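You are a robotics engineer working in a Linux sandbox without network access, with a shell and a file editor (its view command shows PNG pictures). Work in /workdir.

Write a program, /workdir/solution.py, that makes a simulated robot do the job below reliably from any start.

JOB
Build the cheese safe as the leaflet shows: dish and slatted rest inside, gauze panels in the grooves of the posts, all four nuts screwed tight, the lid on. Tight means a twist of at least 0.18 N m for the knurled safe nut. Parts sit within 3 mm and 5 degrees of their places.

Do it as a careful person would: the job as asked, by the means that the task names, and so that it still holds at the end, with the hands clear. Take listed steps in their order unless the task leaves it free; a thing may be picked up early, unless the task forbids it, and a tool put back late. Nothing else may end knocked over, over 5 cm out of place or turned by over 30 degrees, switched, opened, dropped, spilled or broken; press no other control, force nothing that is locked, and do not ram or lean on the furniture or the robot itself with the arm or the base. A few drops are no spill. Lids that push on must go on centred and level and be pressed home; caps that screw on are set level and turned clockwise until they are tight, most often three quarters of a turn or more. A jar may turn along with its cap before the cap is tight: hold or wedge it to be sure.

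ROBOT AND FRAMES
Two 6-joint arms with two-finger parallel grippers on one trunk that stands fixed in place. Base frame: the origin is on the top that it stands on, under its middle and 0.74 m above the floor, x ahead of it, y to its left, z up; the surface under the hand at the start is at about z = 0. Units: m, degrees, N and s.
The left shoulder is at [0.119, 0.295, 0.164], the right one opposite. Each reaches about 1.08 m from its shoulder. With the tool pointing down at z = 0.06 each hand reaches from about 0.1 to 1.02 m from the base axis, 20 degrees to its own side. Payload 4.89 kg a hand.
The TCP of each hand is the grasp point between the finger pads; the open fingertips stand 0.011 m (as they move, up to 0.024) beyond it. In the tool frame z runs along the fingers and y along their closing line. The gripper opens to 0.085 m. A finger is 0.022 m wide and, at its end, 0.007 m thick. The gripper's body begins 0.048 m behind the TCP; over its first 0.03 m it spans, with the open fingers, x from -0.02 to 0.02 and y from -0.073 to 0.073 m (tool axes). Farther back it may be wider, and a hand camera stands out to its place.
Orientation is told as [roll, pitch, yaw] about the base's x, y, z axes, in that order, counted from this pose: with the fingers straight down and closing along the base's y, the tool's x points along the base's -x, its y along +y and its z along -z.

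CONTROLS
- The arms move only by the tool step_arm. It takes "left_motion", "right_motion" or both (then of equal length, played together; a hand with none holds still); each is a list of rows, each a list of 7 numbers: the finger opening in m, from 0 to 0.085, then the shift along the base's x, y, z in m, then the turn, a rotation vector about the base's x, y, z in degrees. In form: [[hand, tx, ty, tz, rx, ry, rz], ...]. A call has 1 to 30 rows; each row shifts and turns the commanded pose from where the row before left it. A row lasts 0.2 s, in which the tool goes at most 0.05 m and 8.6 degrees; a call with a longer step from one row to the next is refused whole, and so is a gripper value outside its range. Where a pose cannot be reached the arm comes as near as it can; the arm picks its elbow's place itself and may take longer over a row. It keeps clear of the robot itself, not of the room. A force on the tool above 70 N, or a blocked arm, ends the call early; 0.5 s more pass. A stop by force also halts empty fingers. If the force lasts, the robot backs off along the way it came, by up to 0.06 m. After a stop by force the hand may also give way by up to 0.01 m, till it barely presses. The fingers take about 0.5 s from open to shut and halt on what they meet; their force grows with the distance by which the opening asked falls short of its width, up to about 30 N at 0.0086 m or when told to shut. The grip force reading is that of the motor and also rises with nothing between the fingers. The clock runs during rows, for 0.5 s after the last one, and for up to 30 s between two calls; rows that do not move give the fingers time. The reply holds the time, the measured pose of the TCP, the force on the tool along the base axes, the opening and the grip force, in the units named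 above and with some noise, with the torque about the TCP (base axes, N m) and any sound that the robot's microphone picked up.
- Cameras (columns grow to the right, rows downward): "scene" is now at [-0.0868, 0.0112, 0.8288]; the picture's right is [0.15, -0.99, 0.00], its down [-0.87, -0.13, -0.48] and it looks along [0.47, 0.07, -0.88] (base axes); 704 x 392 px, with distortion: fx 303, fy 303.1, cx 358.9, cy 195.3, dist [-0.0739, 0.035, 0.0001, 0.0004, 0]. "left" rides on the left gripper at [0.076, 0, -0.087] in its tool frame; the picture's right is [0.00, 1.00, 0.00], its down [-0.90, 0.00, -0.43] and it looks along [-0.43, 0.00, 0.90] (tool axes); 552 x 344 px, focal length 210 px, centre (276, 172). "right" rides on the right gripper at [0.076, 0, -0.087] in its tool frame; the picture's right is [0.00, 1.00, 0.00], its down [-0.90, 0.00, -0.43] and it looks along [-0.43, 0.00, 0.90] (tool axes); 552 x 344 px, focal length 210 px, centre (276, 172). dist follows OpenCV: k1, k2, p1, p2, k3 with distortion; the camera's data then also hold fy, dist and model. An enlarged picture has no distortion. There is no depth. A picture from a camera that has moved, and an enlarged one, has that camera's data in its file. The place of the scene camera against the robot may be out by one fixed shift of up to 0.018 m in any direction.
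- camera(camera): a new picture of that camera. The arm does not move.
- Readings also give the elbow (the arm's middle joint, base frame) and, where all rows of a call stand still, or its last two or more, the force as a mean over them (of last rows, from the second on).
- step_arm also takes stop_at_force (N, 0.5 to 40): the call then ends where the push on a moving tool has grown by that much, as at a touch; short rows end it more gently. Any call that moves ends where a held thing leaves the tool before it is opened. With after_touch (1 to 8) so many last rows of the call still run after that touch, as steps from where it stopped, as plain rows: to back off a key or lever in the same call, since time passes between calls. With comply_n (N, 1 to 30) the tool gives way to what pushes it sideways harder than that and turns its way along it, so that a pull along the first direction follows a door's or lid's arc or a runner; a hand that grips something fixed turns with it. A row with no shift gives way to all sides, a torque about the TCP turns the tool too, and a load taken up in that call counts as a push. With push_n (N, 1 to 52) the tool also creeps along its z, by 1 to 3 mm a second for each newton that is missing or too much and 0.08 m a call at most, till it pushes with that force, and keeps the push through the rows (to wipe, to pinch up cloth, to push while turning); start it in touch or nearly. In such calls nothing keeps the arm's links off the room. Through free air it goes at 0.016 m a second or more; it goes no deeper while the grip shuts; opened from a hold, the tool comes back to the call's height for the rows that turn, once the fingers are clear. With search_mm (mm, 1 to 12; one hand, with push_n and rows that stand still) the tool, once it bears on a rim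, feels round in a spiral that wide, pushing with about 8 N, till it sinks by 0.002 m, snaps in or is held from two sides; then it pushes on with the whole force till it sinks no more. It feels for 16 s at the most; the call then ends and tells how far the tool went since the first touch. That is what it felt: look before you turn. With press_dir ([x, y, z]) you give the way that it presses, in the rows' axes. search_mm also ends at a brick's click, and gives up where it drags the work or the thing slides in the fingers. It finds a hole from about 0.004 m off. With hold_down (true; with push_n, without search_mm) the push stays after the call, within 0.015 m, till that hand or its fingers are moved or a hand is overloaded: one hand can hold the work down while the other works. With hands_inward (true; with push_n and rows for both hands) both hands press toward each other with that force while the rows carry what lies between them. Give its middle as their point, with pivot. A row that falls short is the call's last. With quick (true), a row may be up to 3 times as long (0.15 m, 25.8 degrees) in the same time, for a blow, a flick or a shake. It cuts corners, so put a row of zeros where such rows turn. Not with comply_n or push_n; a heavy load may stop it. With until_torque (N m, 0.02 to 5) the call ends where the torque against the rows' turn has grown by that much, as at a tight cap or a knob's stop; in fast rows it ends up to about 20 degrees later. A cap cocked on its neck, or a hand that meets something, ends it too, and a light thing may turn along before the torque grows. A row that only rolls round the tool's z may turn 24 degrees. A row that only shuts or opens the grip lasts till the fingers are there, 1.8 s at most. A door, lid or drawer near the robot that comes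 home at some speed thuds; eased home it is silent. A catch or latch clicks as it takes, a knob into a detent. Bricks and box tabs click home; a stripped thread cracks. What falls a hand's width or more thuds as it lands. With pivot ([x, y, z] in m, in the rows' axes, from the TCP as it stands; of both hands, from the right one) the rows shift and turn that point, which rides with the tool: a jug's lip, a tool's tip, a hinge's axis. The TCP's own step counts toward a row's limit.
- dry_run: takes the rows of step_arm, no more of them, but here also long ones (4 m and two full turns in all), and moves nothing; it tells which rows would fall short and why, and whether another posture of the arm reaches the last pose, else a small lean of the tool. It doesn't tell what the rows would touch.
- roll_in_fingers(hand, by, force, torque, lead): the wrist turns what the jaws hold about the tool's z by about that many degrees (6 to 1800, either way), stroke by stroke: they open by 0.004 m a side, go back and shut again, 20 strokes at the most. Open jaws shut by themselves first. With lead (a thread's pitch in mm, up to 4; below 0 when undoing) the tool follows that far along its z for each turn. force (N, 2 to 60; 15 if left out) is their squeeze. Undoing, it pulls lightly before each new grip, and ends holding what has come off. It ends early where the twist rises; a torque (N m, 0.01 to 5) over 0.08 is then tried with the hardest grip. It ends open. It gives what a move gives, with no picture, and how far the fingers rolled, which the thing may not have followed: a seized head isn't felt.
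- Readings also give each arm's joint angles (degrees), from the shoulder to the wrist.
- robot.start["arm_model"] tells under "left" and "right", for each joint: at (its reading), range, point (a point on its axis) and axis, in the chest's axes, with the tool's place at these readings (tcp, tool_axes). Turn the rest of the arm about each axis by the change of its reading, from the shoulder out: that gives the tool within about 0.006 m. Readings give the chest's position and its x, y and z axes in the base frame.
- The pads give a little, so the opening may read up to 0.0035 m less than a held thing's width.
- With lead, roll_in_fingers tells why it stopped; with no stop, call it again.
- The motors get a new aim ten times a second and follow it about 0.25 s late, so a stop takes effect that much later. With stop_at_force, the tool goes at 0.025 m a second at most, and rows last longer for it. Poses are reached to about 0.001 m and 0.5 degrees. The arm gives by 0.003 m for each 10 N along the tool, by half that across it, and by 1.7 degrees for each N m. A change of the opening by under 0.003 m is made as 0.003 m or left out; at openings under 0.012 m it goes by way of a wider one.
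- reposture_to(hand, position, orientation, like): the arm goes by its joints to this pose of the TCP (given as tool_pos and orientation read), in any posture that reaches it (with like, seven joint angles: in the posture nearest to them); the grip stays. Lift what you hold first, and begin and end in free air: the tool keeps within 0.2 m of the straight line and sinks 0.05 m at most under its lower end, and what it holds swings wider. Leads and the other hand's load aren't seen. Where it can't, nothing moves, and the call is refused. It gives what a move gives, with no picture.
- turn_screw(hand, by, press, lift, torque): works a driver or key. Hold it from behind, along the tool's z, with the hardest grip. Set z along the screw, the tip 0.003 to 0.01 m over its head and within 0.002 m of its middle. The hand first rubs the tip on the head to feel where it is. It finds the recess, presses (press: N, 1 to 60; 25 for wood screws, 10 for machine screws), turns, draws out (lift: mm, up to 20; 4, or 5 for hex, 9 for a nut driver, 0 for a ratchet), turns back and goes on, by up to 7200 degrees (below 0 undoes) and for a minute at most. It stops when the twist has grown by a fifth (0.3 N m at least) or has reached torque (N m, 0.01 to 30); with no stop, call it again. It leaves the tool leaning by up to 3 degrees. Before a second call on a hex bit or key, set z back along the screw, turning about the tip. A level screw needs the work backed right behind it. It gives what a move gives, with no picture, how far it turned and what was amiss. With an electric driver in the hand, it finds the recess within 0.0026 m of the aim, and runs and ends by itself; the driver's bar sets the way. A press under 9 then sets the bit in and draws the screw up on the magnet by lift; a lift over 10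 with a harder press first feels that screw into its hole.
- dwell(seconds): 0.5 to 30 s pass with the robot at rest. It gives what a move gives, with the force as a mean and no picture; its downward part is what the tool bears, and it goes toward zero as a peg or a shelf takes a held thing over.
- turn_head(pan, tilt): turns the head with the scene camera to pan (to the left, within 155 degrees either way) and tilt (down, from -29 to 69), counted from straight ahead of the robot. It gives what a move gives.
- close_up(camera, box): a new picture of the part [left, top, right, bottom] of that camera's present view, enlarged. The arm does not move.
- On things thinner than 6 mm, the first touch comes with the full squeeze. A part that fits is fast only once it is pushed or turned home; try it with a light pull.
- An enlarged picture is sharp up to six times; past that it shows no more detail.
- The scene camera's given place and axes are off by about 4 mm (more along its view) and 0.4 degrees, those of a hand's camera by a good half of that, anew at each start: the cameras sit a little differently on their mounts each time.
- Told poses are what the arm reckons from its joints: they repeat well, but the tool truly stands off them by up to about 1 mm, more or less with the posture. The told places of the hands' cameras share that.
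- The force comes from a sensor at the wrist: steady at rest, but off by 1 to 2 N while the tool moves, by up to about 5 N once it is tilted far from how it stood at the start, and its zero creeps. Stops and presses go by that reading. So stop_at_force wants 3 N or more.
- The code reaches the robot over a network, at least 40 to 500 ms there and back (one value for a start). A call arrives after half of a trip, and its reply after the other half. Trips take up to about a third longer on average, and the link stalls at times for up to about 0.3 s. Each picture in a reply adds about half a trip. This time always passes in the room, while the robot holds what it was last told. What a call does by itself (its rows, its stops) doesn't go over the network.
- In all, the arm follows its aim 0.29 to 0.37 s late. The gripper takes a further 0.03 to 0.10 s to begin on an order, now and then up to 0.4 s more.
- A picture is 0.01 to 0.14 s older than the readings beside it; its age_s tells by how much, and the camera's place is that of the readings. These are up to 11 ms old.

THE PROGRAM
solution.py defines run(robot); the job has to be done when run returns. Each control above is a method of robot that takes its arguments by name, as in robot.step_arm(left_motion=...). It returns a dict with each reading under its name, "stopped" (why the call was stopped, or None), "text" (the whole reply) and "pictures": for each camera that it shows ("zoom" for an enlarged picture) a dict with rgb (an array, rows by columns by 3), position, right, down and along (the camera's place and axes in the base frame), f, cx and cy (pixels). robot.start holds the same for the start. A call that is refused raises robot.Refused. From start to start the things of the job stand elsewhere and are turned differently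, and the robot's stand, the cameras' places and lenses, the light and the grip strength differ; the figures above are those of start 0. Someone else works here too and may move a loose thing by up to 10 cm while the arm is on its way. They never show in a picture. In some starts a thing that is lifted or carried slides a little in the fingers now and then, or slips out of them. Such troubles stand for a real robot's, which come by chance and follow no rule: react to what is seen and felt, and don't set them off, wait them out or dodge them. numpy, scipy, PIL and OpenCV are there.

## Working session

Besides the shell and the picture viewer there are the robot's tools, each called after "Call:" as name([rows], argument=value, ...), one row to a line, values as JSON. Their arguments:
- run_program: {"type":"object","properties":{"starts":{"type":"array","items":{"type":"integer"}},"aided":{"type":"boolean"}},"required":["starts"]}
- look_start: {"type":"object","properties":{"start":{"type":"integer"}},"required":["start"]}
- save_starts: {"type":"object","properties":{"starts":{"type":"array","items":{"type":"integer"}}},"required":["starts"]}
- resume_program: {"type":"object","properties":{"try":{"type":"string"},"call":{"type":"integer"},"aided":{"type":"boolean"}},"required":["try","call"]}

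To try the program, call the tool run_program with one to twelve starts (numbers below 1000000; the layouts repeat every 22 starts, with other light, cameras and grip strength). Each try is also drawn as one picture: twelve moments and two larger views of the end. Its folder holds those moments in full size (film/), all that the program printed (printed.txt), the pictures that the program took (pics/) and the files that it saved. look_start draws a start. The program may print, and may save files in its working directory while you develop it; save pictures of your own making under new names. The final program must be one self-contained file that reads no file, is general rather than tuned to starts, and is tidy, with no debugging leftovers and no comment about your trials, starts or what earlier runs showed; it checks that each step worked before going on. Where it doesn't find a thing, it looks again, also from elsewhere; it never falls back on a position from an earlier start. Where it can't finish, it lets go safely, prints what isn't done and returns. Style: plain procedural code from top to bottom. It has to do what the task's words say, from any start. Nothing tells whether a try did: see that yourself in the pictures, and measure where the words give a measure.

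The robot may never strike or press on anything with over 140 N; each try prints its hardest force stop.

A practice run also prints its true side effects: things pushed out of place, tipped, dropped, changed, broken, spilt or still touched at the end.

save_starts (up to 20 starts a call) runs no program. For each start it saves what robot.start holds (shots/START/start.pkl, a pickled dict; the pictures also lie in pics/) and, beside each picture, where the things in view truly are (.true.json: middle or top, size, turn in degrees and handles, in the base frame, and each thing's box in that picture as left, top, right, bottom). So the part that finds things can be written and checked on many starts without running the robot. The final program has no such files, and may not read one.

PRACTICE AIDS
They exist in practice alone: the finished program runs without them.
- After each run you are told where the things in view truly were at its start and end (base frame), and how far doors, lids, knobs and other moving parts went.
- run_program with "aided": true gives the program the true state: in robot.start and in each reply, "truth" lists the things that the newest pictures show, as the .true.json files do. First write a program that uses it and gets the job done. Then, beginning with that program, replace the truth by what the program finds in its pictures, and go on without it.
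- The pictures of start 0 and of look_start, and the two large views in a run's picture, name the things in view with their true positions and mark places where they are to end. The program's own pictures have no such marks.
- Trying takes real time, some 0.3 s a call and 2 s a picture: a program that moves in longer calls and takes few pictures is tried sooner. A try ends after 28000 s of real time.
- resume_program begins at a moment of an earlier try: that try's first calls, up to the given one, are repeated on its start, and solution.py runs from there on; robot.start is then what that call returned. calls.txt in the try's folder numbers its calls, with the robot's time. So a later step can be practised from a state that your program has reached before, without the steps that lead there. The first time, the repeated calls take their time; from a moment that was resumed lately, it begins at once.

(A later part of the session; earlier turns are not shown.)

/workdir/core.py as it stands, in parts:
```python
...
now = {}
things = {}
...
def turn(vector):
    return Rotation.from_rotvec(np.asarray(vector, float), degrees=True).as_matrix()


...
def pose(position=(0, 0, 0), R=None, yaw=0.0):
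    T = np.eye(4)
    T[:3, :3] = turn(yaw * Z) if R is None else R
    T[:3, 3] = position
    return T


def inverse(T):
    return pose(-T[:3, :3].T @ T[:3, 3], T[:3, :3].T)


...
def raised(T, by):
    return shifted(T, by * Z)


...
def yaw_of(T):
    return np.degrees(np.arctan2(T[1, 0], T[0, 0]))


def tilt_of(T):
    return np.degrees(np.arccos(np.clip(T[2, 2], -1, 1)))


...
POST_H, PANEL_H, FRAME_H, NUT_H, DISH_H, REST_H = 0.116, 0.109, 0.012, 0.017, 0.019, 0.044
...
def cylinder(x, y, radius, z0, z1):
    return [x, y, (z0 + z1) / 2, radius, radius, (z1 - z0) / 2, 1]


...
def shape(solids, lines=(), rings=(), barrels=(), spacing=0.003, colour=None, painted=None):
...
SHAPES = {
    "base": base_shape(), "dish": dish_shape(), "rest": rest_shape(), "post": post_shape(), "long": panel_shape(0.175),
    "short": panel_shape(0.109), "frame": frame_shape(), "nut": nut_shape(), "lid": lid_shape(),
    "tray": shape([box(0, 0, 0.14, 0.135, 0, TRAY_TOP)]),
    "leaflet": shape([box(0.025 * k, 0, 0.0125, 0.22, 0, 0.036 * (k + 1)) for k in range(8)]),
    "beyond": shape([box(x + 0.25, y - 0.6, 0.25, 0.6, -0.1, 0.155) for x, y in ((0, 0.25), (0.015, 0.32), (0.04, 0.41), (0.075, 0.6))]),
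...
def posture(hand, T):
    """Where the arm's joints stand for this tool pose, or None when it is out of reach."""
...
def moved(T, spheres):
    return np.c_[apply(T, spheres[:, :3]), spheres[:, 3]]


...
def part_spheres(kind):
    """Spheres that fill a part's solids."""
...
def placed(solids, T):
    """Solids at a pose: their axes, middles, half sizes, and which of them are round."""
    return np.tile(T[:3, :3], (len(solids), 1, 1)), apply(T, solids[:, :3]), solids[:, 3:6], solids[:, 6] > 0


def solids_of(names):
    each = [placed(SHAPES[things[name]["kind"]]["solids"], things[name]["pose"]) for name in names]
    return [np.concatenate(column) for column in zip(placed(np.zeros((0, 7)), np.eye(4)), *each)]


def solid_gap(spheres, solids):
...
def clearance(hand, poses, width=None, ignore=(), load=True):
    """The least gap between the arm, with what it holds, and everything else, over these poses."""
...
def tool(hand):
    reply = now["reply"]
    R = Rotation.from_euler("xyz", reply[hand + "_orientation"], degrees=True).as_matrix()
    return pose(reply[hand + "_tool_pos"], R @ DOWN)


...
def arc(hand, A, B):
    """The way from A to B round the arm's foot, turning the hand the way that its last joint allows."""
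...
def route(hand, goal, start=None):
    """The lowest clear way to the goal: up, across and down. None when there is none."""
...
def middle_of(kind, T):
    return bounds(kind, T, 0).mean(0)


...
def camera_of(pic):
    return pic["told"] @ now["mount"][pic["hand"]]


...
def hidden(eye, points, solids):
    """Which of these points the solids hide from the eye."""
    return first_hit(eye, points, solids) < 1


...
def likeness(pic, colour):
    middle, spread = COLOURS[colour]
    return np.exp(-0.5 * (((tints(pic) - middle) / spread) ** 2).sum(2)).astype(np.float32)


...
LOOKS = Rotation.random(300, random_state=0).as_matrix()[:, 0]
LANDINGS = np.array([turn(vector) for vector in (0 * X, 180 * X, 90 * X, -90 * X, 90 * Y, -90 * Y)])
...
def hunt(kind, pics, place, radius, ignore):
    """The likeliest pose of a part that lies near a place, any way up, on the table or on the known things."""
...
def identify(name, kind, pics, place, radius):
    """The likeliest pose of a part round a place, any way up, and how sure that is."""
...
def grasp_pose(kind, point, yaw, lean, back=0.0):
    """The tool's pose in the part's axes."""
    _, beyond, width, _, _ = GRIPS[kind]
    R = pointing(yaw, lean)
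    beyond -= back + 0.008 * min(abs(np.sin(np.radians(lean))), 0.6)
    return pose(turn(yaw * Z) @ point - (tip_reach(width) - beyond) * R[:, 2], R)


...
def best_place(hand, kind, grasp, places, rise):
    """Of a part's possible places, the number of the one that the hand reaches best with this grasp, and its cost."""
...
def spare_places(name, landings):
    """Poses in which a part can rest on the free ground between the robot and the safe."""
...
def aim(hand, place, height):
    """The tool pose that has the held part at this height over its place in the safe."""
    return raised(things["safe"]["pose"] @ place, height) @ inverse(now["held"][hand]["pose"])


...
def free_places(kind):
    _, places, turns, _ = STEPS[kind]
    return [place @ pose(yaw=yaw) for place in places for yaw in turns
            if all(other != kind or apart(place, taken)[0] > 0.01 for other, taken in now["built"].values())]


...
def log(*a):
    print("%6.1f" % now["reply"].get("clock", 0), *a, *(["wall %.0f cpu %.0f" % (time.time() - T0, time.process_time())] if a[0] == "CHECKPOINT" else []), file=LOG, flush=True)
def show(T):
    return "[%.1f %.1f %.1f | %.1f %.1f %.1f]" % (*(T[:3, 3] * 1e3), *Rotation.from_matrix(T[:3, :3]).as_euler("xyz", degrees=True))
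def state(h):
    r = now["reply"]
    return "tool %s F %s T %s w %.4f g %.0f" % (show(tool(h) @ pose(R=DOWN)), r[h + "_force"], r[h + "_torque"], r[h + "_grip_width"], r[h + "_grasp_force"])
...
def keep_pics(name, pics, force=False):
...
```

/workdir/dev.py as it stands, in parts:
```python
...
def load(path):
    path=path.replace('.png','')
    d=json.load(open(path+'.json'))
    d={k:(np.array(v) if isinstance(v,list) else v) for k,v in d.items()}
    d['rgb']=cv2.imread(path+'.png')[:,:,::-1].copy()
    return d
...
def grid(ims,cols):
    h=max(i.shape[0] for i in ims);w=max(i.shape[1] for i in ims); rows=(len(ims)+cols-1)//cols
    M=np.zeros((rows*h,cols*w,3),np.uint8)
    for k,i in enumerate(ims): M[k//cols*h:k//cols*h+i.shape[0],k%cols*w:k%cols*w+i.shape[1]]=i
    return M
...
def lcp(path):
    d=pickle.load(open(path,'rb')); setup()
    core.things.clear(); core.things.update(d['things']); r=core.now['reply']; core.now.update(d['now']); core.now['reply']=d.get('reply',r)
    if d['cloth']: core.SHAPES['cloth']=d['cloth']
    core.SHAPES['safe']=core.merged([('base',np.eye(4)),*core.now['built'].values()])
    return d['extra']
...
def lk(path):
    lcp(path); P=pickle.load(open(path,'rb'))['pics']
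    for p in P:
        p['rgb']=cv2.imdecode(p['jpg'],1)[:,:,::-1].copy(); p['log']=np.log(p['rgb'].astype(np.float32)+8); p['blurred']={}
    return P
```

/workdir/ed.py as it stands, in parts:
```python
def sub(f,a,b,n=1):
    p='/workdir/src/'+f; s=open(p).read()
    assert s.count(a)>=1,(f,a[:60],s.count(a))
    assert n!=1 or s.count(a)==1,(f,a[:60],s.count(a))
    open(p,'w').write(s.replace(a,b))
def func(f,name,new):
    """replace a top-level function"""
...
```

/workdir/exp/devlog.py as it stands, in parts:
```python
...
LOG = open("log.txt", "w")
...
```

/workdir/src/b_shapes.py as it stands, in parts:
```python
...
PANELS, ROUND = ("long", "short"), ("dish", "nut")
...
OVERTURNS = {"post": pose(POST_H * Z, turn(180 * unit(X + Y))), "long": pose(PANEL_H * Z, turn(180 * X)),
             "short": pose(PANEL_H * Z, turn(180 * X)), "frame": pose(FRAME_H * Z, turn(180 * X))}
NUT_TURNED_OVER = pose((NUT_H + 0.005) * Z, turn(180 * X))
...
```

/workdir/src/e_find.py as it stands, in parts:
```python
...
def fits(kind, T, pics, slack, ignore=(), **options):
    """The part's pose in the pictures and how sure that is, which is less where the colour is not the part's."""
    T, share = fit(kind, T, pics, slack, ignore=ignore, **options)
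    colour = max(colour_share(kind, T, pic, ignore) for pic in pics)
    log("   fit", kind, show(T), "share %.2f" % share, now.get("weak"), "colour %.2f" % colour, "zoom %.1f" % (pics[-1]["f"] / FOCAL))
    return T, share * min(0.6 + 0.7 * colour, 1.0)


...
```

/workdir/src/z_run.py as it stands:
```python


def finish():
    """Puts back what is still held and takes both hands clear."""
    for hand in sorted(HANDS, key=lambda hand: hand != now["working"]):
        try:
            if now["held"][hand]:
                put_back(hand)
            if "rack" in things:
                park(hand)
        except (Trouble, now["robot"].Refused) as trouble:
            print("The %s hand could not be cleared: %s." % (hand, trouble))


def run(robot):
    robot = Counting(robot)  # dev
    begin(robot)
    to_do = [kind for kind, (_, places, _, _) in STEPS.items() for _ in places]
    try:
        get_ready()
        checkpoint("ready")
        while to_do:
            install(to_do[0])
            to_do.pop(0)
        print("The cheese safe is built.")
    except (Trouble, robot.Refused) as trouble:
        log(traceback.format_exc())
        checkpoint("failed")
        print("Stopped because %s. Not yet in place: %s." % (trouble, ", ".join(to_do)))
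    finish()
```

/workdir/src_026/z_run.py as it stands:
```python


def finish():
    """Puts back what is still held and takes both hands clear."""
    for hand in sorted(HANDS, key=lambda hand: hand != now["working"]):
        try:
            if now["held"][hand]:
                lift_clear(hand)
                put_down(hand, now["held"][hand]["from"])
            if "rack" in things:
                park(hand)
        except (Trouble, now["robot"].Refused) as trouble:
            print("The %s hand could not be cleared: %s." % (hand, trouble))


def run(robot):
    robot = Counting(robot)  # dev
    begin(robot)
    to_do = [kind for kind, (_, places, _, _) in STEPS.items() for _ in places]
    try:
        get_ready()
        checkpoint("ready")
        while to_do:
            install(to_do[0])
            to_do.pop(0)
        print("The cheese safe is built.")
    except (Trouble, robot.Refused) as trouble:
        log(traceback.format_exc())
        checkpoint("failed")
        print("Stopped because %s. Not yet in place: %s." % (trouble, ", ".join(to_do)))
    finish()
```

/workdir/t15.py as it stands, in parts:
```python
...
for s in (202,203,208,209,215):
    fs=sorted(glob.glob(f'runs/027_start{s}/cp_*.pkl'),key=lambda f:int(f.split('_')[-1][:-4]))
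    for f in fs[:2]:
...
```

View /workdir/v/a.png

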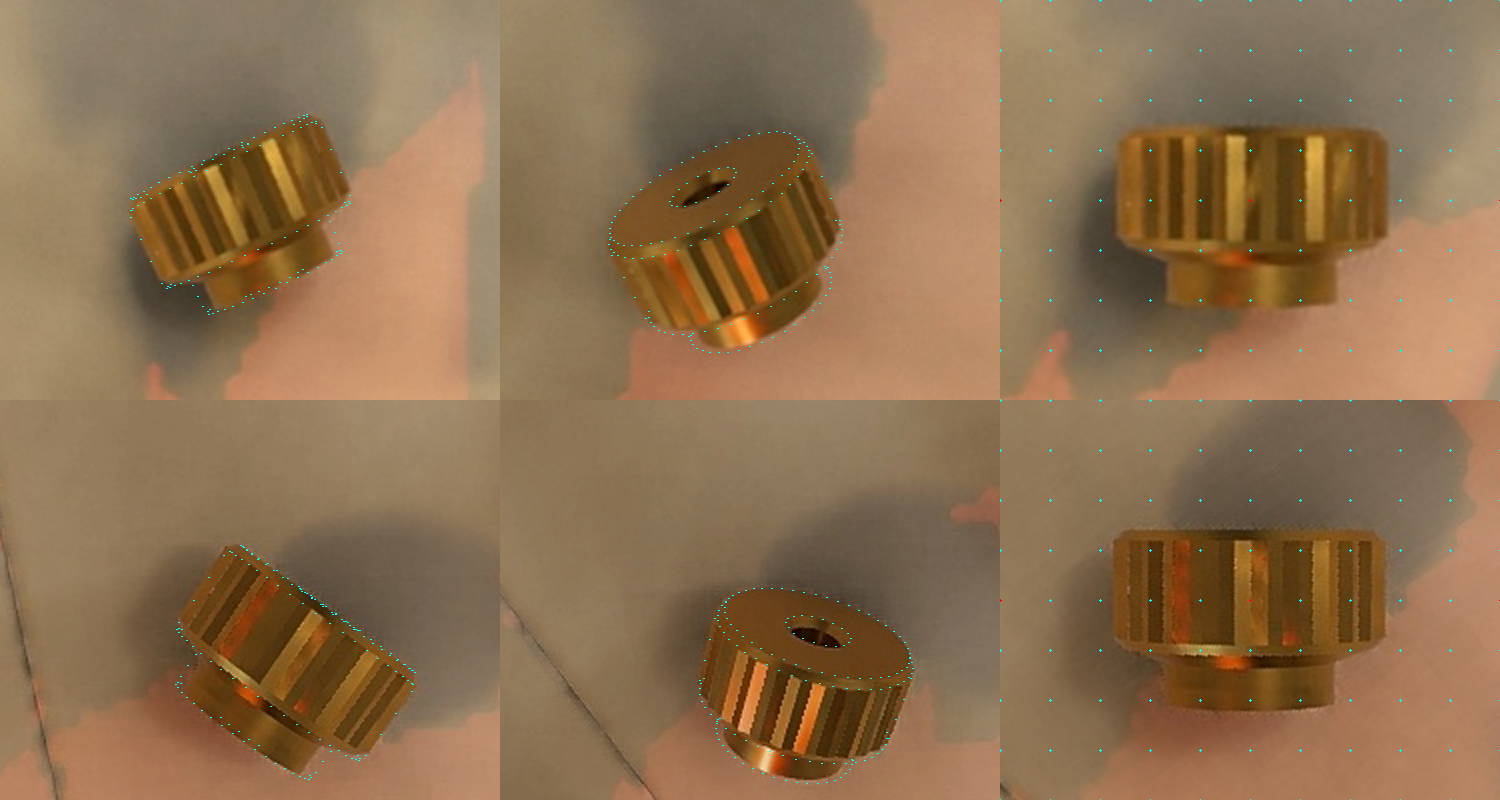

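```bash
cd /workdir && cat > /tmp/e1.py <<'EOF'
from ed import *
func('b_shapes.py','nut_shape','''
def nut_shape():
    rings = [(0.0124, NUT_H), (0.0133, 0.016), (0.0133, 0.0058), (0.0085, 0), (0.0043, NUT_H), (0.0043, 0)]
    nut = shape([cylinder(0, 0, 0.0133, 0.005, NUT_H), cylinder(0, 0, 0.0085, 0, 0.005)], rings=[(0, 0, *ring) for ring in rings],
                barrels=[(0, 0, 0.0134, 0.0065, 0.015), (0, 0, 0.0085, 0.0008, 0.0035)], spacing=0.0015, colour="brass")
    nut["knurls"] = [(0.0134 * np.cos(a), 0.0134 * np.sin(a), z) for a in np.arange(16) * np.pi / 8 for z in (0.009, 0.013)]
    return nut
''')
func('d_see.py','probes','''
def probes(kind):
    """A few of a part's edge points with their tangents and of its face points, and from which directions each shows."""
    model = SHAPES[kind]
    pick, knurls = np.linspace(0, len(model["points"]) - 1, 70).astype(int), np.reshape(model.get("knurls", []), (-1, 3))
    points, body = np.vstack([model["points"][pick], knurls, model["faces"][:50]]), placed(model["solids"], np.eye(4))
    tangents = np.vstack([model["tangents"][pick], np.tile(Z, (len(knurls), 1))])
    shows = np.array([~hidden(look, points, body) for look in LOOKS])
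    return np.float32(points - middle_of(kind, np.eye(4))), np.float32(tangents), shows
''')
EOF
python3 /tmp/e1.py && ./build.sh src/z_run.py && cat > t17.py <<'EOF'
# re-identify nuts from kept pictures
from dev import *
import core as c, sys, re, io
from multiprocessing import Pool
def job(a):
    f,line=a
    P=lk(f); name=pickle.load(open(f,'rb'))['extra']
    c.LOG=io.StringIO(); c.keep_pics=lambda *a:None
    C=[c.camera_of(p) for p in P]
    rays=[C[i][:3,:3]@np.r_[(np.array([276,172])-P[i]['centre'])/P[i]['f'],1] for i in range(len(P))]
    if name not in c.things or len(P)<2: return None
    place=c.middle_of('nut',c.things[name]['pose'])
    T,sh=c.identify(name,'nut',P,place,0.02)
    return '%s old %s\n      new %s %.2f hunt %.2f  %s'%(f[9:],line,c.show(T),sh,c.now['hunt'][0],re.findall(r'option .*\] (.*)',c.LOG.getvalue()))
J=[]
for s in sys.argv[1:]:
    L=open(f'runs/027_start{s}/log.txt').read().split('\n')
    n=0
    for i,l in enumerate(L):
        if ' kept ' in l and 'nut' in l and n<10:
            J.append((f'runs/027_start{s}/'+l.split()[-1],L[i-1][L[i-1].index('['):])); n+=1
with Pool(8) as p:
    for r in p.imap(job,J):
        if r: print(r)
EOF
nproc; time OMP_NUM_THREADS=1 python3 t17.py 203 205 208 210 215 216 217
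```

```text
2
start203/k_001_nut0.pkl old [321.5 -449.5 9.1 | -0.0 0.0 161.5] 0.73 hunt 0.53
      new [321.6 -449.6 8.5 | 0.0 0.0 -173.3] 0.63 hunt 0.42  ['0.60 gap 0.3', '0.42 gap 4.7']
start203/k_002_nut2.pkl old [210.6 -430.7 0.6 | 0.0 0.0 69.9] 0.67 hunt 0.64
      new [210.4 -430.7 -0.0 | 0.0 0.0 129.3] 0.61 hunt 0.50  ['0.60 gap -0.2', '0.39 gap 3.7']
start203/k_003_nut1.pkl old [277.8 -421.7 8.4 | 0.0 0.0 -172.5] 0.67 hunt 0.63
      new [279.0 -421.1 8.3 | 0.0 6.6 -150.0] 0.63 hunt 0.48  ['0.63 gap -0.3', '0.41 gap 4.3']
start203/k_004_nut3.pkl old [321.7 -397.8 9.0 | 0.0 0.0 -162.7] 0.75 hunt 0.63
      new [321.8 -397.9 8.6 | 0.0 0.0 -149.6] 0.68 hunt 0.50  ['0.67 gap 0.4', '0.39 gap 4.6']
start203/k_006_nut3.pkl old [247.1 -4.5 20.2 | -180.0 23.3 -137.6] 0.26 hunt 0.36
      new [257.0 4.8 13.0 | -0.0 89.7 -135.7] 0.64 hunt 0.42  ['0.64 gap 1.0', '0.44 gap 0.6']
start203/k_007_nut3.pkl old [247.6 2.0 18.0 | 180.0 27.0 132.5] 0.25 hunt 0.37
      new [257.2 4.9 12.3 | -0.0 89.9 -135.7] 0.65 hunt 0.42  ['0.65 gap -0.6', '0.44 gap -0.9']
start203/k_009_nut3.pkl old [248.3 2.6 15.2 | 180.0 33.0 131.1] 0.24 hunt 0.36
      new [257.3 4.8 11.8 | -0.0 89.2 -135.8] 0.65 hunt 0.41  ['0.65 gap -0.8', '0.44 gap -1.4']
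start203/k_010_nut3.pkl old [349.1 -95.8 149.6 | -0.0 -0.0 -148.7] 0.59 hunt 0.38
      new [350.5 -94.6 148.1 | 0.0 7.2 -140.6] 0.51 hunt 0.31  ['0.37 gap -12.0', '0.51 gap -11.4']
start205/k_001_nut1.pkl old [247.5 -356.5 9.0 | -0.0 0.0 14.1] 0.75 hunt 0.63
      new [247.5 -356.5 8.6 | 0.0 0.0 -15.8] 0.68 hunt 0.49  ['0.67 gap 0.4', '0.43 gap 4.3']
start205/k_002_nut0.pkl old [322.4 -349.5 8.8 | -0.0 0.0 148.2] 0.70 hunt 0.62
      new [322.6 -349.6 8.2 | 0.0 0.0 -118.0] 0.66 hunt 0.47  ['0.67 gap -0.1', '0.42 gap 4.5']
start205/k_003_nut2.pkl old [322.4 -297.5 9.4 | 0.0 0.0 -123.7] 0.74 hunt 0.61
      new [322.4 -297.6 8.9 | 0.0 0.0 -92.6] 0.65 hunt 0.46  ['0.65 gap 0.7', '0.40 gap 5.0']
start205/k_005_nut13.pkl old [337.5 -219.6 38.4 | 0.0 69.6 1.7] 0.18 hunt 0.45
      new [287.7 -182.8 41.3 | -0.0 27.0 4.0] 0.13 hunt 0.06  ['0.13 gap -12.2', '0.09 gap -10.7']
start205/k_006_nut13.pkl old [59.5 -263.6 -0.2 | -0.0 0.0 72.5] 0.66 hunt 0.63
      new [59.6 -263.6 -0.5 | 0.0 0.0 161.2] 0.65 hunt 0.49  ['0.63 gap -0.6', '0.41 gap 3.5']
start205/k_008_nut13.pkl old [245.8 -0.5 18.8 | 180.0 22.0 -89.4] 0.27 hunt 0.35
      new [253.0 10.7 13.1 | -0.0 89.7 -134.6] 0.70 hunt 0.42  ['0.70 gap 0.1', '0.44 gap -0.4']
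start205/k_009_nut13.pkl old [245.0 -0.9 20.5 | -180.0 28.0 -98.6] 0.25 hunt 0.35
      new [253.1 10.6 13.1 | -0.0 89.8 -134.7] 0.72 hunt 0.41  ['0.72 gap 1.0', '0.43 gap 0.4']
start208/k_001_nut2.pkl old [244.8 -312.3 7.9 | 0.0 0.0 141.0] 0.68 hunt 0.63
      new [244.8 -312.5 7.4 | -0.0 0.0 53.4] 0.61 hunt 0.48  ['0.61 gap -1.0', '0.46 gap 2.4']
start208/k_002_nut0.pkl old [321.4 -298.1 9.0 | -0.0 0.0 151.2] 0.73 hunt 0.60
      new [321.6 -298.1 8.3 | 0.0 -0.0 -84.9] 0.66 hunt 0.47  ['0.67 gap 0.2', '0.46 gap 4.8']
start208/k_004_nut0.pkl old [320.7 -297.9 8.6 | 0.0 0.0 139.2] 0.71 hunt 0.61
      new [320.9 -298.0 7.8 | 0.0 0.0 -118.1] 0.64 hunt 0.48  ['0.61 gap -0.5', '0.47 gap 3.8']
start208/k_005_nut1.pkl old [313.3 -252.4 9.2 | -0.0 0.0 -171.0] 0.72 hunt 0.61
      new [313.5 -252.3 8.4 | 0.0 0.0 -94.7] 0.63 hunt 0.47  ['0.63 gap 0.3', '0.42 gap 5.1']
start208/k_006_nut3.pkl old [150.8 -144.3 0.4 | -0.0 -0.0 86.4] 0.67 hunt 0.62
      new [151.0 -144.2 -0.3 | 0.0 0.0 -20.9] 0.65 hunt 0.48  ['0.63 gap -0.3', '0.42 gap 4.5']
start208/k_008_nut3.pkl old [256.5 46.9 18.2 | 180.0 27.4 -41.3] 0.29 hunt 0.37
      new [259.6 57.0 11.8 | 180.0 90.0 44.9] 0.68 hunt 0.42  ['0.68 gap -0.6', '0.48 gap -0.9']
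start208/k_009_nut3.pkl old [253.2 55.4 -7.6 | -0.0 24.7 -46.2] 0.36 hunt 0.37
      new [259.5 56.9 12.5 | 180.0 89.9 45.1] 0.68 hunt 0.42  ['0.68 gap 0.4', '0.46 gap 0.1']
start210/k_001_nut0.pkl old [270.2 -349.9 8.4 | -0.0 0.0 89.8] 0.71 hunt 0.59
      new [270.2 -350.1 7.7 | -0.0 0.0 133.4] 0.62 hunt 0.49  ['0.61 gap -0.4', '0.39 gap 4.1']
start210/k_002_nut3.pkl old [224.9 -343.4 8.8 | 0.0 0.0 65.5] 0.66 hunt 0.63
      new [224.7 -343.4 8.1 | -0.0 0.0 77.9] 0.64 hunt 0.48  ['0.63 gap -0.1', '0.42 gap 4.4']
start210/k_003_nut1.pkl old [270.7 -298.2 8.4 | -0.0 0.0 145.0] 0.61 hunt 0.57
      new [271.1 -298.3 7.5 | -0.0 0.0 58.3] 0.57 hunt 0.45  ['0.57 gap -0.6', '0.42 gap 3.7']
start210/k_004_nut2.pkl old [117.1 -252.5 1.0 | -0.0 0.0 39.4] 0.65 hunt 0.61
      new [117.0 -252.5 0.7 | 0.0 0.0 134.1] 0.60 hunt 0.48  ['0.57 gap 0.6', '0.41 gap 5.1']
start210/k_006_nut2.pkl old [254.8 -3.3 17.4 | 180.0 37.3 -43.6] 0.25 hunt 0.36
      new [255.7 -3.0 18.4 | 180.0 38.2 -34.6] 0.27 hunt 0.32  ['0.27 gap -0.8', '0.24 gap -2.6']
start210/k_008_nut2.pkl old [255.1 -3.0 18.1 | 180.0 35.5 -40.7] 0.24 hunt 0.37
      new [257.4 7.8 12.3 | -0.0 89.8 -134.6] 0.62 hunt 0.36  ['0.42 gap -1.3', '0.62 gap -0.8']
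start210/k_010_nut2.pkl old [258.1 -6.6 -5.9 | -0.0 34.2 112.6] 0.34 hunt 0.32
      new [245.6 7.3 8.8 | -180.0 87.4 142.0] 0.34 hunt 0.27  ['0.34 gap -4.9', '0.24 gap -2.1']
start215/k_001_nut2.pkl old [215.3 -449.9 8.4 | 0.0 0.0 52.6] 0.69 hunt 0.62
      new [215.1 -449.9 7.6 | -0.0 0.0 -26.4] 0.70 hunt 0.47  ['0.67 gap -1.2', '0.39 gap 3.0']
start215/k_002_nut1.pkl old [261.3 -447.2 8.0 | 0.0 0.0 123.0] 0.76 hunt 0.63
      new [261.3 -447.2 7.7 | 0.0 0.0 170.2] 0.69 hunt 0.48  ['0.66 gap -0.7', '0.44 gap 3.2']
start215/k_003_nut0.pkl old [271.4 -398.1 8.6 | -0.0 0.0 51.4] 0.75 hunt 0.59
      new [271.4 -398.3 8.0 | 0.0 0.0 103.8] 0.69 hunt 0.49  ['0.70 gap -0.3', '0.43 gap 4.5']
start215/k_004_nut3.pkl old [90.2 -298.3 0.5 | 0.0 0.0 177.2] 0.80 hunt 0.60
      new [90.2 -298.3 0.1 | 0.0 0.0 -134.2] 0.75 hunt 0.46  ['0.72 gap -0.2', '0.39 gap 3.2']
start215/k_006_nut3.pkl old [247.8 1.4 1.8 | 0.0 18.5 -99.5] 0.25 hunt 0.36
      new [254.4 5.2 13.3 | -0.0 89.8 -134.9] 0.69 hunt 0.43  ['0.69 gap 1.6', '0.48 gap 1.0']
start215/k_007_nut3.pkl old [250.7 -4.0 17.1 | 180.0 15.7 -73.5] 0.28 hunt 0.36
      new [254.8 5.2 12.8 | -180.0 89.7 45.5] 0.71 hunt 0.41  ['0.71 gap -0.5', '0.33 gap -0.1']
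start215/k_009_nut3.pkl old [248.0 -3.8 3.6 | 0.0 10.4 170.2] 0.29 hunt 0.38
      new [254.4 5.2 12.8 | -0.0 89.5 -134.9] 0.72 hunt 0.45  ['0.72 gap 1.0', '0.48 gap 0.4']
start216/k_001_nut0.pkl old [259.5 -360.2 8.9 | -0.0 0.0 -37.8] 0.66 hunt 0.62
      new [259.6 -360.3 8.4 | -0.0 0.0 -155.5] 0.64 hunt 0.48  ['0.62 gap 0.3', '0.41 gap 4.4']
start216/k_002_nut1.pkl old [321.2 -348.0 9.0 | 0.0 0.0 141.8] 0.63 hunt 0.60
      new [321.3 -348.1 8.3 | 0.0 -0.0 -114.4] 0.61 hunt 0.47  ['0.59 gap -0.0', '0.44 gap 4.7']
start216/k_003_nut2.pkl old [162.1 -218.2 0.1 | 0.0 0.0 -121.5] 0.68 hunt 0.63
      new [162.5 -218.2 -0.8 | 0.0 0.0 -62.8] 0.60 hunt 0.49  ['0.62 gap -0.8', '0.40 gap 3.1']
start216/k_007_nut13.pkl old [440.4 -90.3 1.8 | 0.0 8.0 88.7] 0.69 hunt 0.57
      new [440.4 -90.5 1.4 | 0.0 9.1 84.8] 0.61 hunt 0.51  ['0.61 gap 0.5', '0.49 gap 1.1']
start216/k_009_nut13.pkl old [262.3 98.7 2.6 | 0.0 46.5 158.2] 0.30 hunt 0.40
      new [242.5 101.2 12.2 | 0.0 89.8 -0.1] 0.56 hunt 0.45  ['0.56 gap 0.3', '0.44 gap -0.1']
start216/k_010_nut13.pkl old [262.2 102.3 2.3 | 0.0 43.0 -170.3] 0.34 hunt 0.42
      new [242.6 100.9 12.1 | 0.0 88.7 1.0] 0.53 hunt 0.47  ['0.53 gap -0.7', '0.44 gap -1.0']
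start217/k_001_nut1.pkl old [271.2 -497.6 9.1 | -0.0 0.0 -154.7] 0.70 hunt 0.56
      new [271.2 -497.5 8.6 | -0.0 0.0 162.3] 0.66 hunt 0.43  ['0.66 gap 0.4', '0.46 gap 5.2']
start217/k_002_nut0.pkl old [190.9 -492.8 7.8 | -0.0 0.0 -18.7] 0.70 hunt 0.58
      new [190.8 -492.8 7.1 | 0.0 -0.0 89.6] 0.67 hunt 0.42  ['0.67 gap -0.9', '0.49 gap 3.9']
start217/k_003_nut2.pkl old [271.3 -445.4 8.4 | -0.0 0.0 -128.8] 0.64 hunt 0.59
      new [271.2 -445.3 7.8 | -0.0 0.0 -177.1] 0.62 hunt 0.45  ['0.63 gap -0.5', '0.47 gap 4.0']
start217/k_005_nut2.pkl old [272.6 -444.3 9.2 | -0.0 0.0 -125.6] 0.72 hunt 0.59
      new [272.5 -444.2 8.6 | -0.0 0.0 169.1] 0.68 hunt 0.44  ['0.64 gap 0.2', '0.43 gap 4.6']
start217/k_007_nut2.pkl old [273.5 -444.3 9.1 | -0.0 0.0 -132.8] 0.72 hunt 0.59
      new [273.5 -444.3 8.5 | -0.0 0.0 176.0] 0.69 hunt 0.44  ['0.67 gap 0.2', '0.45 gap 4.1']
start217/k_008_nut3.pkl old [144.0 -312.6 0.2 | -0.0 0.0 100.1] 0.65 hunt 0.61
      new [144.1 -312.8 -0.4 | -0.0 0.0 72.4] 0.58 hunt 0.49  ['0.58 gap -0.6', '0.43 gap 2.9']
start217/k_010_nut3.pkl old [246.6 -49.6 18.0 | -180.0 28.9 -152.9] 0.28 hunt 0.36
      new [256.7 -40.7 11.6 | 0.0 89.4 -134.3] 0.71 hunt 0.42  ['0.71 gap -0.4', '0.47 gap -1.0']
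real	2m19.010s
user	3m43.545s
sys	0m38.329s
```

```bash
cd /workdir && cat > t16.py <<'EOF'
from dev import *
import core as c
ims=[]
for f in ['runs/027_start210/k_006_nut2.pkl','runs/027_start210/k_010_nut2.pkl']:
    P=lk(f)
    for p in P:
        ims.append(p['rgb'][:,:,::-1]); 
    for p in P:
        ims.append(np.uint8(np.dstack([c.likeness(p,'brass')>0.08]*3)*255))
cv2.imwrite('v/a.png',grid(ims,2))
EOF
python3 t16.py
```

```text
(no output)
```

View /workdir/v/a.png

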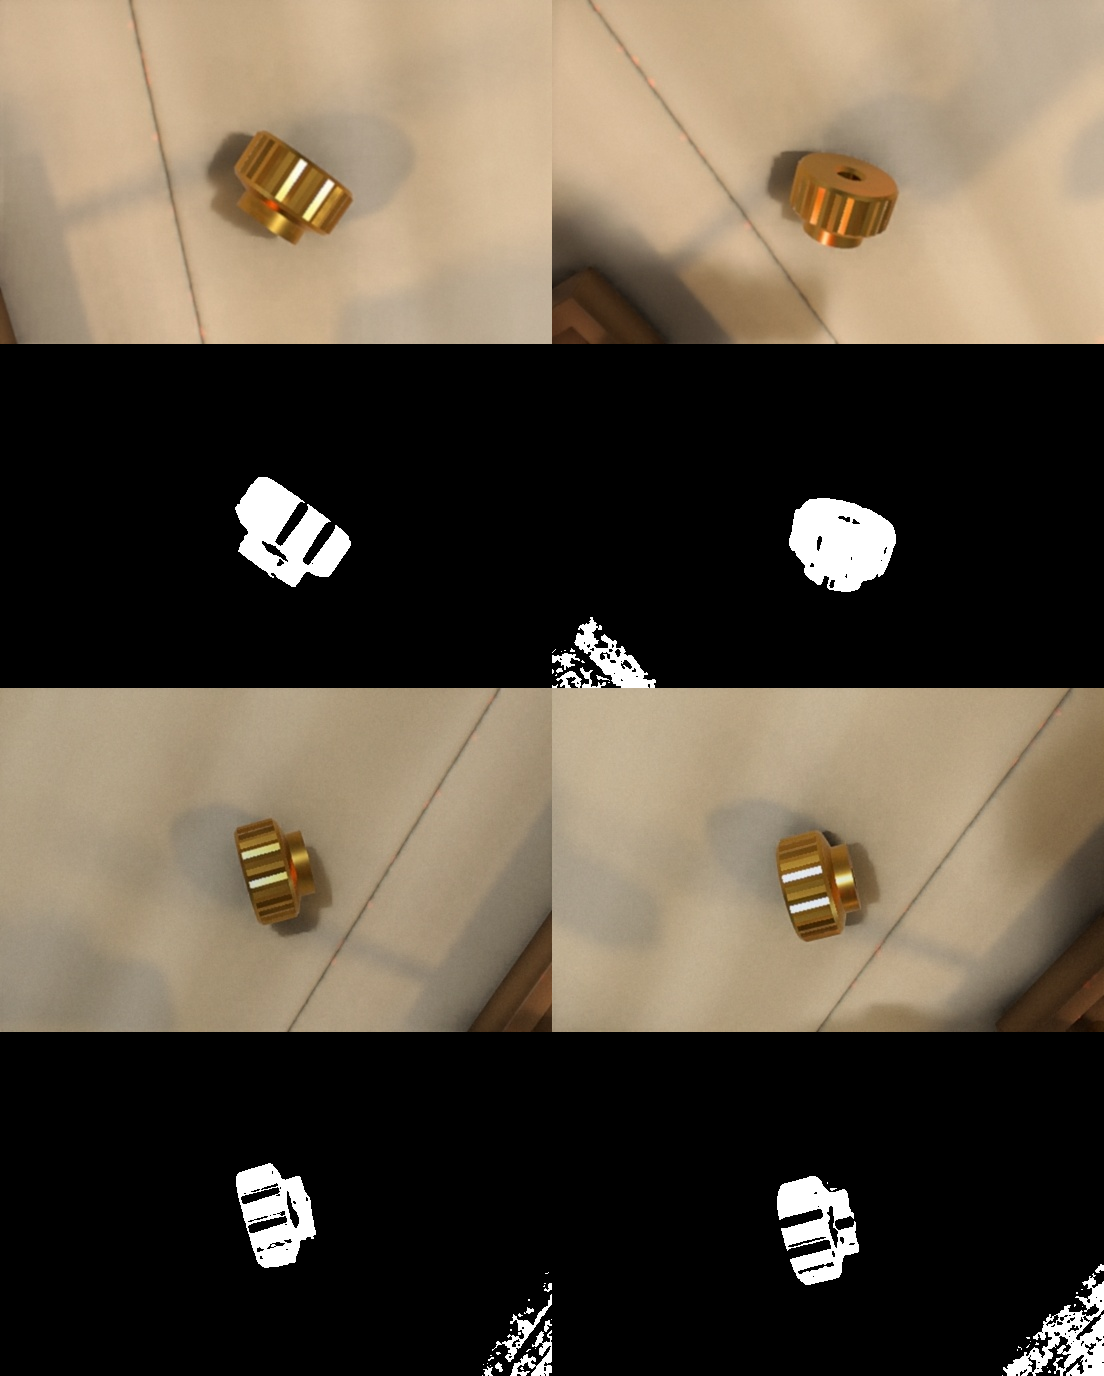

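```bash
cd /workdir && cat > /tmp/e1.py <<'EOF'
from ed import *
sub('b_shapes.py','(0.0133, 0.016), (0.0133, 0.0058), (0.0085, 0)','(0.0131, 0.0159), (0.0131, 0.0055), (0.0085, 0)')
func('e_find.py','identify','''
def look_alikes(kind, T):
    """A pose of a part, and the other poses that are easily taken for it: a nut's, turned over or on its side."""
    if kind != "nut":
        return [T]
    sideways = [pose(middle_of(kind, T), turn(yaw * Z) @ turn(90 * Y)) @ pose(-NUT_H / 2 * Z) for yaw in range(0, 360, 30)]
    return [T, T @ NUT_TURNED_OVER] + sideways


def identify(name, kind, pics, place, radius):
    """The likeliest pose of a part round a place, any way up, and how sure that is."""
    if not pics:
        return None, 0.0
    options, others = [], solids_of([other for other in things if other not in (name, "cloth")])
    for T in look_alikes(kind, hunt(kind, pics, place, radius, [name])):
        if len(options) > 1 and max(option[1] for option in options) > 0.56:
            break
        for shift, lean in ((0.003, 7) if kind == "nut" else (0.002, 5), (0.002, 2)):
            T, share = fits(kind, T, pics, (shift,) * 3 + (lean,) * 3, [name])
        gap = solid_gap(moved(T, part_spheres(kind)), others)
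        log("option", show(T), "%.2f gap %.1f" % (share, gap * 1e3))
        options.append((share - 25 * np.clip(abs(gap), 0.0015, 0.005), share, T))
    _, share, T = max(options, key=lambda option: option[0])
    if kind in OVERTURNS and T[2, 2] < 0:
        T = T @ OVERTURNS[kind]
    if kind in ROUND:
        T[:3, :3] = turn(np.degrees(np.arctan2(T[1, 2], T[0, 2])) * Z) @ turn(tilt_of(T) * Y)
    if tilt_of(T) < 8:
        level, level_share = fits(kind, pose(T[:3, 3], yaw=yaw_of(T)), pics, (0.002,) * 3 + (0.01, 0.01, 1), [name])
        T, share = (level, level_share) if level_share > share - 0.04 else (T, share)
    log("inspected", name, len(pics), show(T), "%.2f" % share, "hunt %.2f" % now["hunt"][0])
    keep_pics(name, pics, now.get("keep"))  # dev
    built = [middle_of(kind, things["safe"]["pose"] @ there) for other, there in now["built"].values() if other == kind]
    return T, share * all(np.linalg.norm(middle_of(kind, T) - middle) > 0.015 for middle in built)
''')
EOF
python3 /tmp/e1.py && ./build.sh src/z_run.py && sed -i 's/Pool(8)/Pool(2)/' t17.py && time OMP_NUM_THREADS=1 python3 t17.py 203 210 216 | cut -c1-220
```

```text
start203/k_001_nut0.pkl old [321.5 -449.5 9.1 | -0.0 0.0 161.5] 0.73 hunt 0.53
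      new [321.5 -449.5 8.9 | 0.0 0.0 136.0] 0.66 hunt 0.42  ['0.65 gap 0.8', '0.42 gap 4.6']
start203/k_002_nut2.pkl old [210.6 -430.7 0.6 | 0.0 0.0 69.9] 0.67 hunt 0.64
      new [210.6 -430.7 0.5 | 0.0 0.0 95.5] 0.64 hunt 0.50  ['0.65 gap 0.3', '0.41 gap 4.4']
start203/k_003_nut1.pkl old [277.8 -421.7 8.4 | 0.0 0.0 -172.5] 0.67 hunt 0.63
      new [277.8 -421.8 8.0 | 0.0 0.0 -158.7] 0.66 hunt 0.48  ['0.66 gap -0.0', '0.41 gap 4.4']
start203/k_004_nut3.pkl old [321.7 -397.8 9.0 | 0.0 0.0 -162.7] 0.75 hunt 0.63
      new [321.8 -397.8 8.9 | 0.0 0.0 -150.4] 0.73 hunt 0.49  ['0.72 gap 0.8', '0.45 gap 5.2']
start203/k_006_nut3.pkl old [247.1 -4.5 20.2 | -180.0 23.3 -137.6] 0.26 hunt 0.36
      new [257.0 4.8 13.0 | -0.0 89.9 -135.8] 0.63 hunt 0.42  ['0.63 gap 1.1', '0.44 gap 0.7']
start203/k_007_nut3.pkl old [247.6 2.0 18.0 | 180.0 27.0 132.5] 0.25 hunt 0.37
      new [257.2 4.9 12.3 | -180.0 89.8 44.3] 0.64 hunt 0.42  ['0.64 gap -0.1', '0.46 gap -0.3']
start203/k_009_nut3.pkl old [248.3 2.6 15.2 | 180.0 33.0 131.1] 0.24 hunt 0.36
      new [257.3 4.9 11.8 | -0.0 89.6 -135.7] 0.63 hunt 0.42  ['0.63 gap -0.1', '0.46 gap -0.7']
start203/k_010_nut3.pkl old [349.1 -95.8 149.6 | -0.0 -0.0 -148.7] 0.59 hunt 0.38
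      new [348.9 -95.8 149.7 | -0.0 -0.0 -100.4] 0.00 hunt 0.30  ['0.36 gap -11.0', '0.55 gap -12.0', '0.34 gap -7.3', '0.28 gap -8.4', '0.30 gap -9.9', '0.30 gap -7.8', '0.34 gap -7.5', '0.34 gap -7.2', '0.32 gap -7.9',
start210/k_001_nut0.pkl old [270.2 -349.9 8.4 | -0.0 0.0 89.8] 0.71 hunt 0.59
      new [270.2 -350.0 8.1 | -0.0 0.0 91.9] 0.64 hunt 0.48  ['0.64 gap -0.1', '0.39 gap 4.2']
start210/k_002_nut3.pkl old [224.9 -343.4 8.8 | 0.0 0.0 65.5] 0.66 hunt 0.63
      new [224.9 -343.4 8.6 | 0.0 0.0 77.9] 0.65 hunt 0.48  ['0.66 gap 0.6', '0.35 gap 1.9']
start210/k_003_nut1.pkl old [270.7 -298.2 8.4 | -0.0 0.0 145.0] 0.61 hunt 0.57
      new [270.9 -298.2 7.9 | -0.0 0.0 43.8] 0.59 hunt 0.44  ['0.60 gap -0.2', '0.45 gap 4.2']
start210/k_004_nut2.pkl old [117.1 -252.5 1.0 | -0.0 0.0 39.4] 0.65 hunt 0.61
      new [117.1 -252.5 1.1 | 0.0 0.0 138.8] 0.62 hunt 0.47  ['0.58 gap 1.0', '0.44 gap 5.4']
start210/k_006_nut2.pkl old [254.8 -3.3 17.4 | 180.0 37.3 -43.6] 0.25 hunt 0.36
      new [257.2 8.1 11.9 | 180.0 88.6 45.6] 0.57 hunt 0.40  ['0.57 gap -1.4', '0.46 gap -1.2']
start210/k_008_nut2.pkl old [255.1 -3.0 18.1 | 180.0 35.5 -40.7] 0.24 hunt 0.37
      new [257.5 7.9 12.2 | 180.0 89.7 45.2] 0.58 hunt 0.40  ['0.58 gap -0.5', '0.43 gap -0.7']
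start210/k_010_nut2.pkl old [258.1 -6.6 -5.9 | -0.0 34.2 112.6] 0.34 hunt 0.32
      new [257.6 7.8 12.0 | -0.0 87.9 -135.4] 0.60 hunt 0.27  ['0.33 gap -8.5', '0.32 gap -9.6', '0.28 gap -4.0', '0.37 gap -1.6', '0.43 gap 0.4', '0.34 gap -6.3', '0.28 gap -1.0', '0.23 gap -3.7', '0.24 gap -3.1', '0.60
start216/k_001_nut0.pkl old [259.5 -360.2 8.9 | -0.0 0.0 -37.8] 0.66 hunt 0.62
      new [259.5 -360.2 8.7 | 0.0 0.0 -120.6] 0.66 hunt 0.48  ['0.61 gap 0.9', '0.47 gap 5.5']
start216/k_002_nut1.pkl old [321.2 -348.0 9.0 | 0.0 0.0 141.8] 0.63 hunt 0.60
      new [321.2 -348.0 8.7 | -0.0 0.0 94.0] 0.64 hunt 0.47  ['0.65 gap 0.6', '0.43 gap 5.2']
start216/k_003_nut2.pkl old [162.1 -218.2 0.1 | 0.0 0.0 -121.5] 0.68 hunt 0.63
      new [162.2 -218.2 -0.3 | 0.0 0.0 -92.6] 0.67 hunt 0.49  ['0.65 gap -0.6', '0.38 gap 3.1']
start216/k_007_nut13.pkl old [440.4 -90.3 1.8 | 0.0 8.0 88.7] 0.69 hunt 0.57
      new [440.4 -90.3 1.5 | 0.0 8.1 85.8] 0.65 hunt 0.51  ['0.65 gap 0.6', '0.49 gap 1.1']
start216/k_009_nut13.pkl old [262.3 98.7 2.6 | 0.0 46.5 158.2] 0.30 hunt 0.40
      new [242.5 101.3 12.3 | 180.0 89.7 179.7] 0.59 hunt 0.46  ['0.59 gap 0.4', '0.43 gap 0.4']
start216/k_010_nut13.pkl old [262.2 102.3 2.3 | 0.0 43.0 -170.3] 0.34 hunt 0.42
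      new [242.7 101.0 12.3 | 0.0 89.0 0.7] 0.54 hunt 0.48  ['0.54 gap -0.3', '0.43 gap -0.8', '0.54 gap 1.3', '0.30 gap 1.0', '0.31 gap -0.7', '0.31 gap -2.0', '0.22 gap 3.0', '0.30 gap -0.3', '0.39 gap 1.4', '0.31 gap 
real	1m12.937s
user	1m45.024s
sys	0m22.355s
```

```bash
cd /workdir && ls runs/027_start217/*.pkl runs/027_start207/cp* runs/027_start209/cp* runs/027_start218/cp* runs/027_start219/cp* | grep cp_ | tr '\n' ' '; cat > t18.py <<'EOF'
from dev import *
import core as c
lcp('runs/027_start217/cp_124.pkl')
h='right'
print(c.state(h), c.state('left'))
held=c.now['held'][h]; grasp=c.inverse(held['pose'])
places=c.free_places('nut'); P=[c.things['safe']['pose']@p for p in places]
cost,k=c.best_place(h,'nut',grasp,P,0.04); print(cost,k)
goal=c.aim(h,places[k],0.0107+0.026)
print(c.show(goal@c.pose(R=c.DOWN)), c.clearance(h,[goal]), c.clearance(h,[c.tool(h)]), c.posture(h,goal)['roll'], c.posture(h,c.tool(h))['roll'])
for z in np.arange(0.1,0.5,0.08):
    A=c.raised(c.tool(h),max(z-c.tool(h)[2,3],0)); B=c.raised(goal,max(z-goal[2,3],0))
    w=c.arc(h,A,B); print('%.2f'%z, [round(c.clearance(h,[T])*1e3) for T in w])
    print([round(c.posture(h,T)['roll']) if c.posture(h,T) else None for T in w])
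EOF
python3 t18.py
```

```text
runs/027_start207/cp_108.pkl runs/027_start207/cp_113.pkl runs/027_start207/cp_137.pkl runs/027_start207/cp_142.pkl runs/027_start207/cp_163.pkl runs/027_start207/cp_51.pkl runs/027_start207/cp_77.pkl runs/027_start207/cp_84.pkl runs/027_start209/cp_110.pkl runs/027_start209/cp_115.pkl runs/027_start209/cp_142.pkl runs/027_start209/cp_147.pkl runs/027_start209/cp_163.pkl runs/027_start209/cp_52.pkl runs/027_start209/cp_79.pkl runs/027_start209/cp_86.pkl runs/027_start217/cp_105.pkl runs/027_start217/cp_110.pkl runs/027_start217/cp_124.pkl runs/027_start217/cp_154.pkl runs/027_start217/cp_194.pkl runs/027_start217/cp_199.pkl runs/027_start217/cp_355.pkl runs/027_start217/cp_407.pkl runs/027_start217/cp_412.pkl runs/027_start217/cp_50.pkl runs/027_start217/cp_76.pkl runs/027_start217/cp_81.pkl runs/027_start218/cp_112.pkl runs/027_start218/cp_117.pkl runs/027_start218/cp_142.pkl runs/027_start218/cp_147.pkl runs/027_start218/cp_162.pkl runs/027_start218/cp_51.pkl runs/027_start218/cp_82.pkl runs/027_start218/cp_87.pkl runs/027_start219/cp_112.pkl runs/027_start219/cp_117.pkl runs/027_start219/cp_142.pkl runs/027_start219/cp_147.pkl runs/027_start219/cp_168.pkl runs/027_start219/cp_50.pkl runs/027_start219/cp_81.pkl runs/027_start219/cp_88.pkl tool [274.0 -449.0 71.2 | -0.2 15.3 -49.3] F [0.1, -0.4, -1.2] T [0.05, 0.0, -0.05] w 0.0268 g 22 tool [500.5 200.4 370.9 | 0.4 51.7 70.1] F [1.7, -1.1, -0.6] T [0.05, 0.1, -0.22] w 0.0000 g 17
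0.317153329535401 12
[349.1 53.2 213.1 | -0.1 15.3 50.1] 0.026149750263497903 0.024008948978194028 4.712474600827414 -2.4109849524621243
0.10 [41, 56, 65, 75, 85, 91, 66, 43, 35, 27, 46, 73, 44, 25, 26]
[-3, -4, -4, -4, -4, -3, -2, -1, 0, 0, 1, 2, 3, 4, 5]
0.18 [16, 49, 77, 89, 94, 100, 90, 61, 43, 34, 51, 76, 48, 27, 26]
[-3, -4, -4, -4, -4, -3, -2, -1, -1, 0, 1, 2, 3, 4, 5]
0.26 [10, 43, 72, 89, 94, 100, 102, 95, 81, 77, 86, 102, 86, 74, 73]
[-3, -4, -4, -4, -4, -3, -2, -1, -1, 0, 1, 2, 3, 4, 5]
0.34 [16, 45, 73, 89, 94, 100, 102, 102, 102, 102, 102, 102, 102, 96, 84]
[-3, -4, -4, -4, -4, -3, -2, -1, -1, 0, 1, 2, 3, 4, 5]
0.42 [31, 55, 79, 89, 94, 100, 102, 102, 102, 102, 102, 102, 102, 101, 94]
[-3, -4, -4, -4, -4, -3, -2, -1, -1, 0, 1, 2, 3, 4, 5]
```

```bash
cd /workdir && cat > t18.py <<'EOF'
from dev import *
import core as c
lcp('runs/027_start217/cp_124.pkl')
h='right'
held=c.now['held'][h]
places=c.free_places('nut'); P=[c.things['safe']['pose']@p for p in places]
for grasp in (c.inverse(held['pose']), c.grasp_pose('nut',(0,0,.0105),80,15)):
  cost,k=c.best_place(h,'nut',grasp,P,0.0407); print(cost,k)
  goal=c.aim(h,places[k],0.0107+0.026)
  print(c.show(goal@c.pose(R=c.DOWN)), c.clearance(h,[goal]), c.route(h,goal) is not None)
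print(c.show(c.inverse(held['pose'])@c.pose(R=c.DOWN)))
for s,n in ((207,163),(209,163),(218,162),(219,168)):
  lcp(f'runs/027_start{s}/cp_{n}.pkl')
  held=c.now['held'][h]; grasp=c.inverse(held['pose'])
  P=c.spare_places(held['name'],c.LANDINGS[2:])
  cost,k=c.best_place(h,'nut',grasp,P,0.04)
  goal=c.raised(P[k]@grasp,0.03)
  print(s,cost,c.show(c.tool(h)@c.pose(R=c.DOWN)),c.show(goal@c.pose(R=c.DOWN)), '%.3f %.3f'%(c.clearance(h,[goal]),c.clearance(h,[c.tool(h)])), c.route(h,goal) is not None)
  for z in np.arange(0.1,0.5,0.12):
    A=c.raised(c.tool(h),max(z-c.tool(h)[2,3],0)); B=c.raised(goal,max(z-goal[2,3],0))
    w=c.arc(h,A,B); print('%.2f'%z, [round(c.clearance(h,[T])*1e3) for T in w])
  print([round(c.posture(h,T)['roll']) if c.posture(h,T) else None for T in w])
  print([round(c.clearance(h,[T])*1e3) for T in c.line(c.tool(h),c.raised(c.tool(h),0.3))])
EOF
python3 t18.py
```

```text
0.317153329535401 12
[349.1 53.2 213.1 | -0.1 15.3 50.1] 0.026149750263497903 True
0.310380070167929 29
[474.2 53.2 213.3 | -0.1 15.3 30.1] 0.02615133027278372 False
[0.8 4.8 27.3 | -0.1 15.4 79.5]
207 1.510703587921459 [51.5 -282.0 61.7 | 0.5 40.3 126.7] [235.9 -10.0 57.1 | -15.3 -48.8 57.0] 0.032 0.033 False
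0.10 [33, 29, 25, 22, 19, 17, 5, -2, -1, -12, -13, 0, 20, 33, 39, 42]
0.22 [33, 29, 25, 22, 19, 17, 5, -2, -1, -12, -13, 0, 20, 33, 39, 42]
0.34 [33, 29, 25, 22, 19, 17, 5, -2, -1, -12, -13, 0, 20, 33, 39, 42]
0.46 [33, 29, 25, 22, 19, 17, 5, -2, -1, -12, -13, 0, 20, 33, 39, 42]
[36, 34, 32, 30, 28, 25, 21, 18, 15, 12, 8, 6, 3, 1, 0, -1]
[34, 34, 35, 35, 35, 35, 35, 35, 35]
209 1.8476038851298169 [392.8 -144.4 69.6 | -0.0 -28.3 53.7] [250.0 22.5 54.9 | 0.2 62.0 -89.9] 0.026 0.023 True
0.10 [40, 34, 33, 32, 32, 31, 31, 22, 12, 17, 32, 41, 44, 53, 68, 69, 70, 62, 53, 42, 30, 25]
0.22 [85, 98, 102, 102, 102, 102, 102, 102, 102, 102, 102, 102, 102, 102, 102, 102, 102, 102, 97, 87, 77, 72]
0.34 [102, 102, 102, 102, 102, 102, 102, 102, 102, 102, 102, 102, 102, 102, 102, 102, 102, 102, 102, 102, 102, 102]
0.46 [102, 102, 102, 102, 102, 102, 102, 102, 102, 102, 102, 102, 102, 102, 102, 102, 102, 102, 102, 102, 102, 102]
[37, 30, 24, 17, 10, 2, -5, -13, -20, -27, -34, -41, -47, -54, -61, -68, -76, -86, -98, -111, -126, -133]
[38, 60, 65, 70, 88, 102, 102, 102, 102]
218 1.5106931644886958 [146.2 -213.5 62.9 | 0.0 40.3 24.9] [236.0 -60.4 57.1 | -14.9 -48.6 56.4] -1.000 0.037 FalseTraceback (most recent call last):
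  File "/workdir/t18.py", line 21, in <module>
    w=c.arc(h,A,B); print('%.2f'%z, [round(c.clearance(h,[T])*1e3) for T in w])
                                                                            ^
TypeError: 'NoneType' object is not iterable
```

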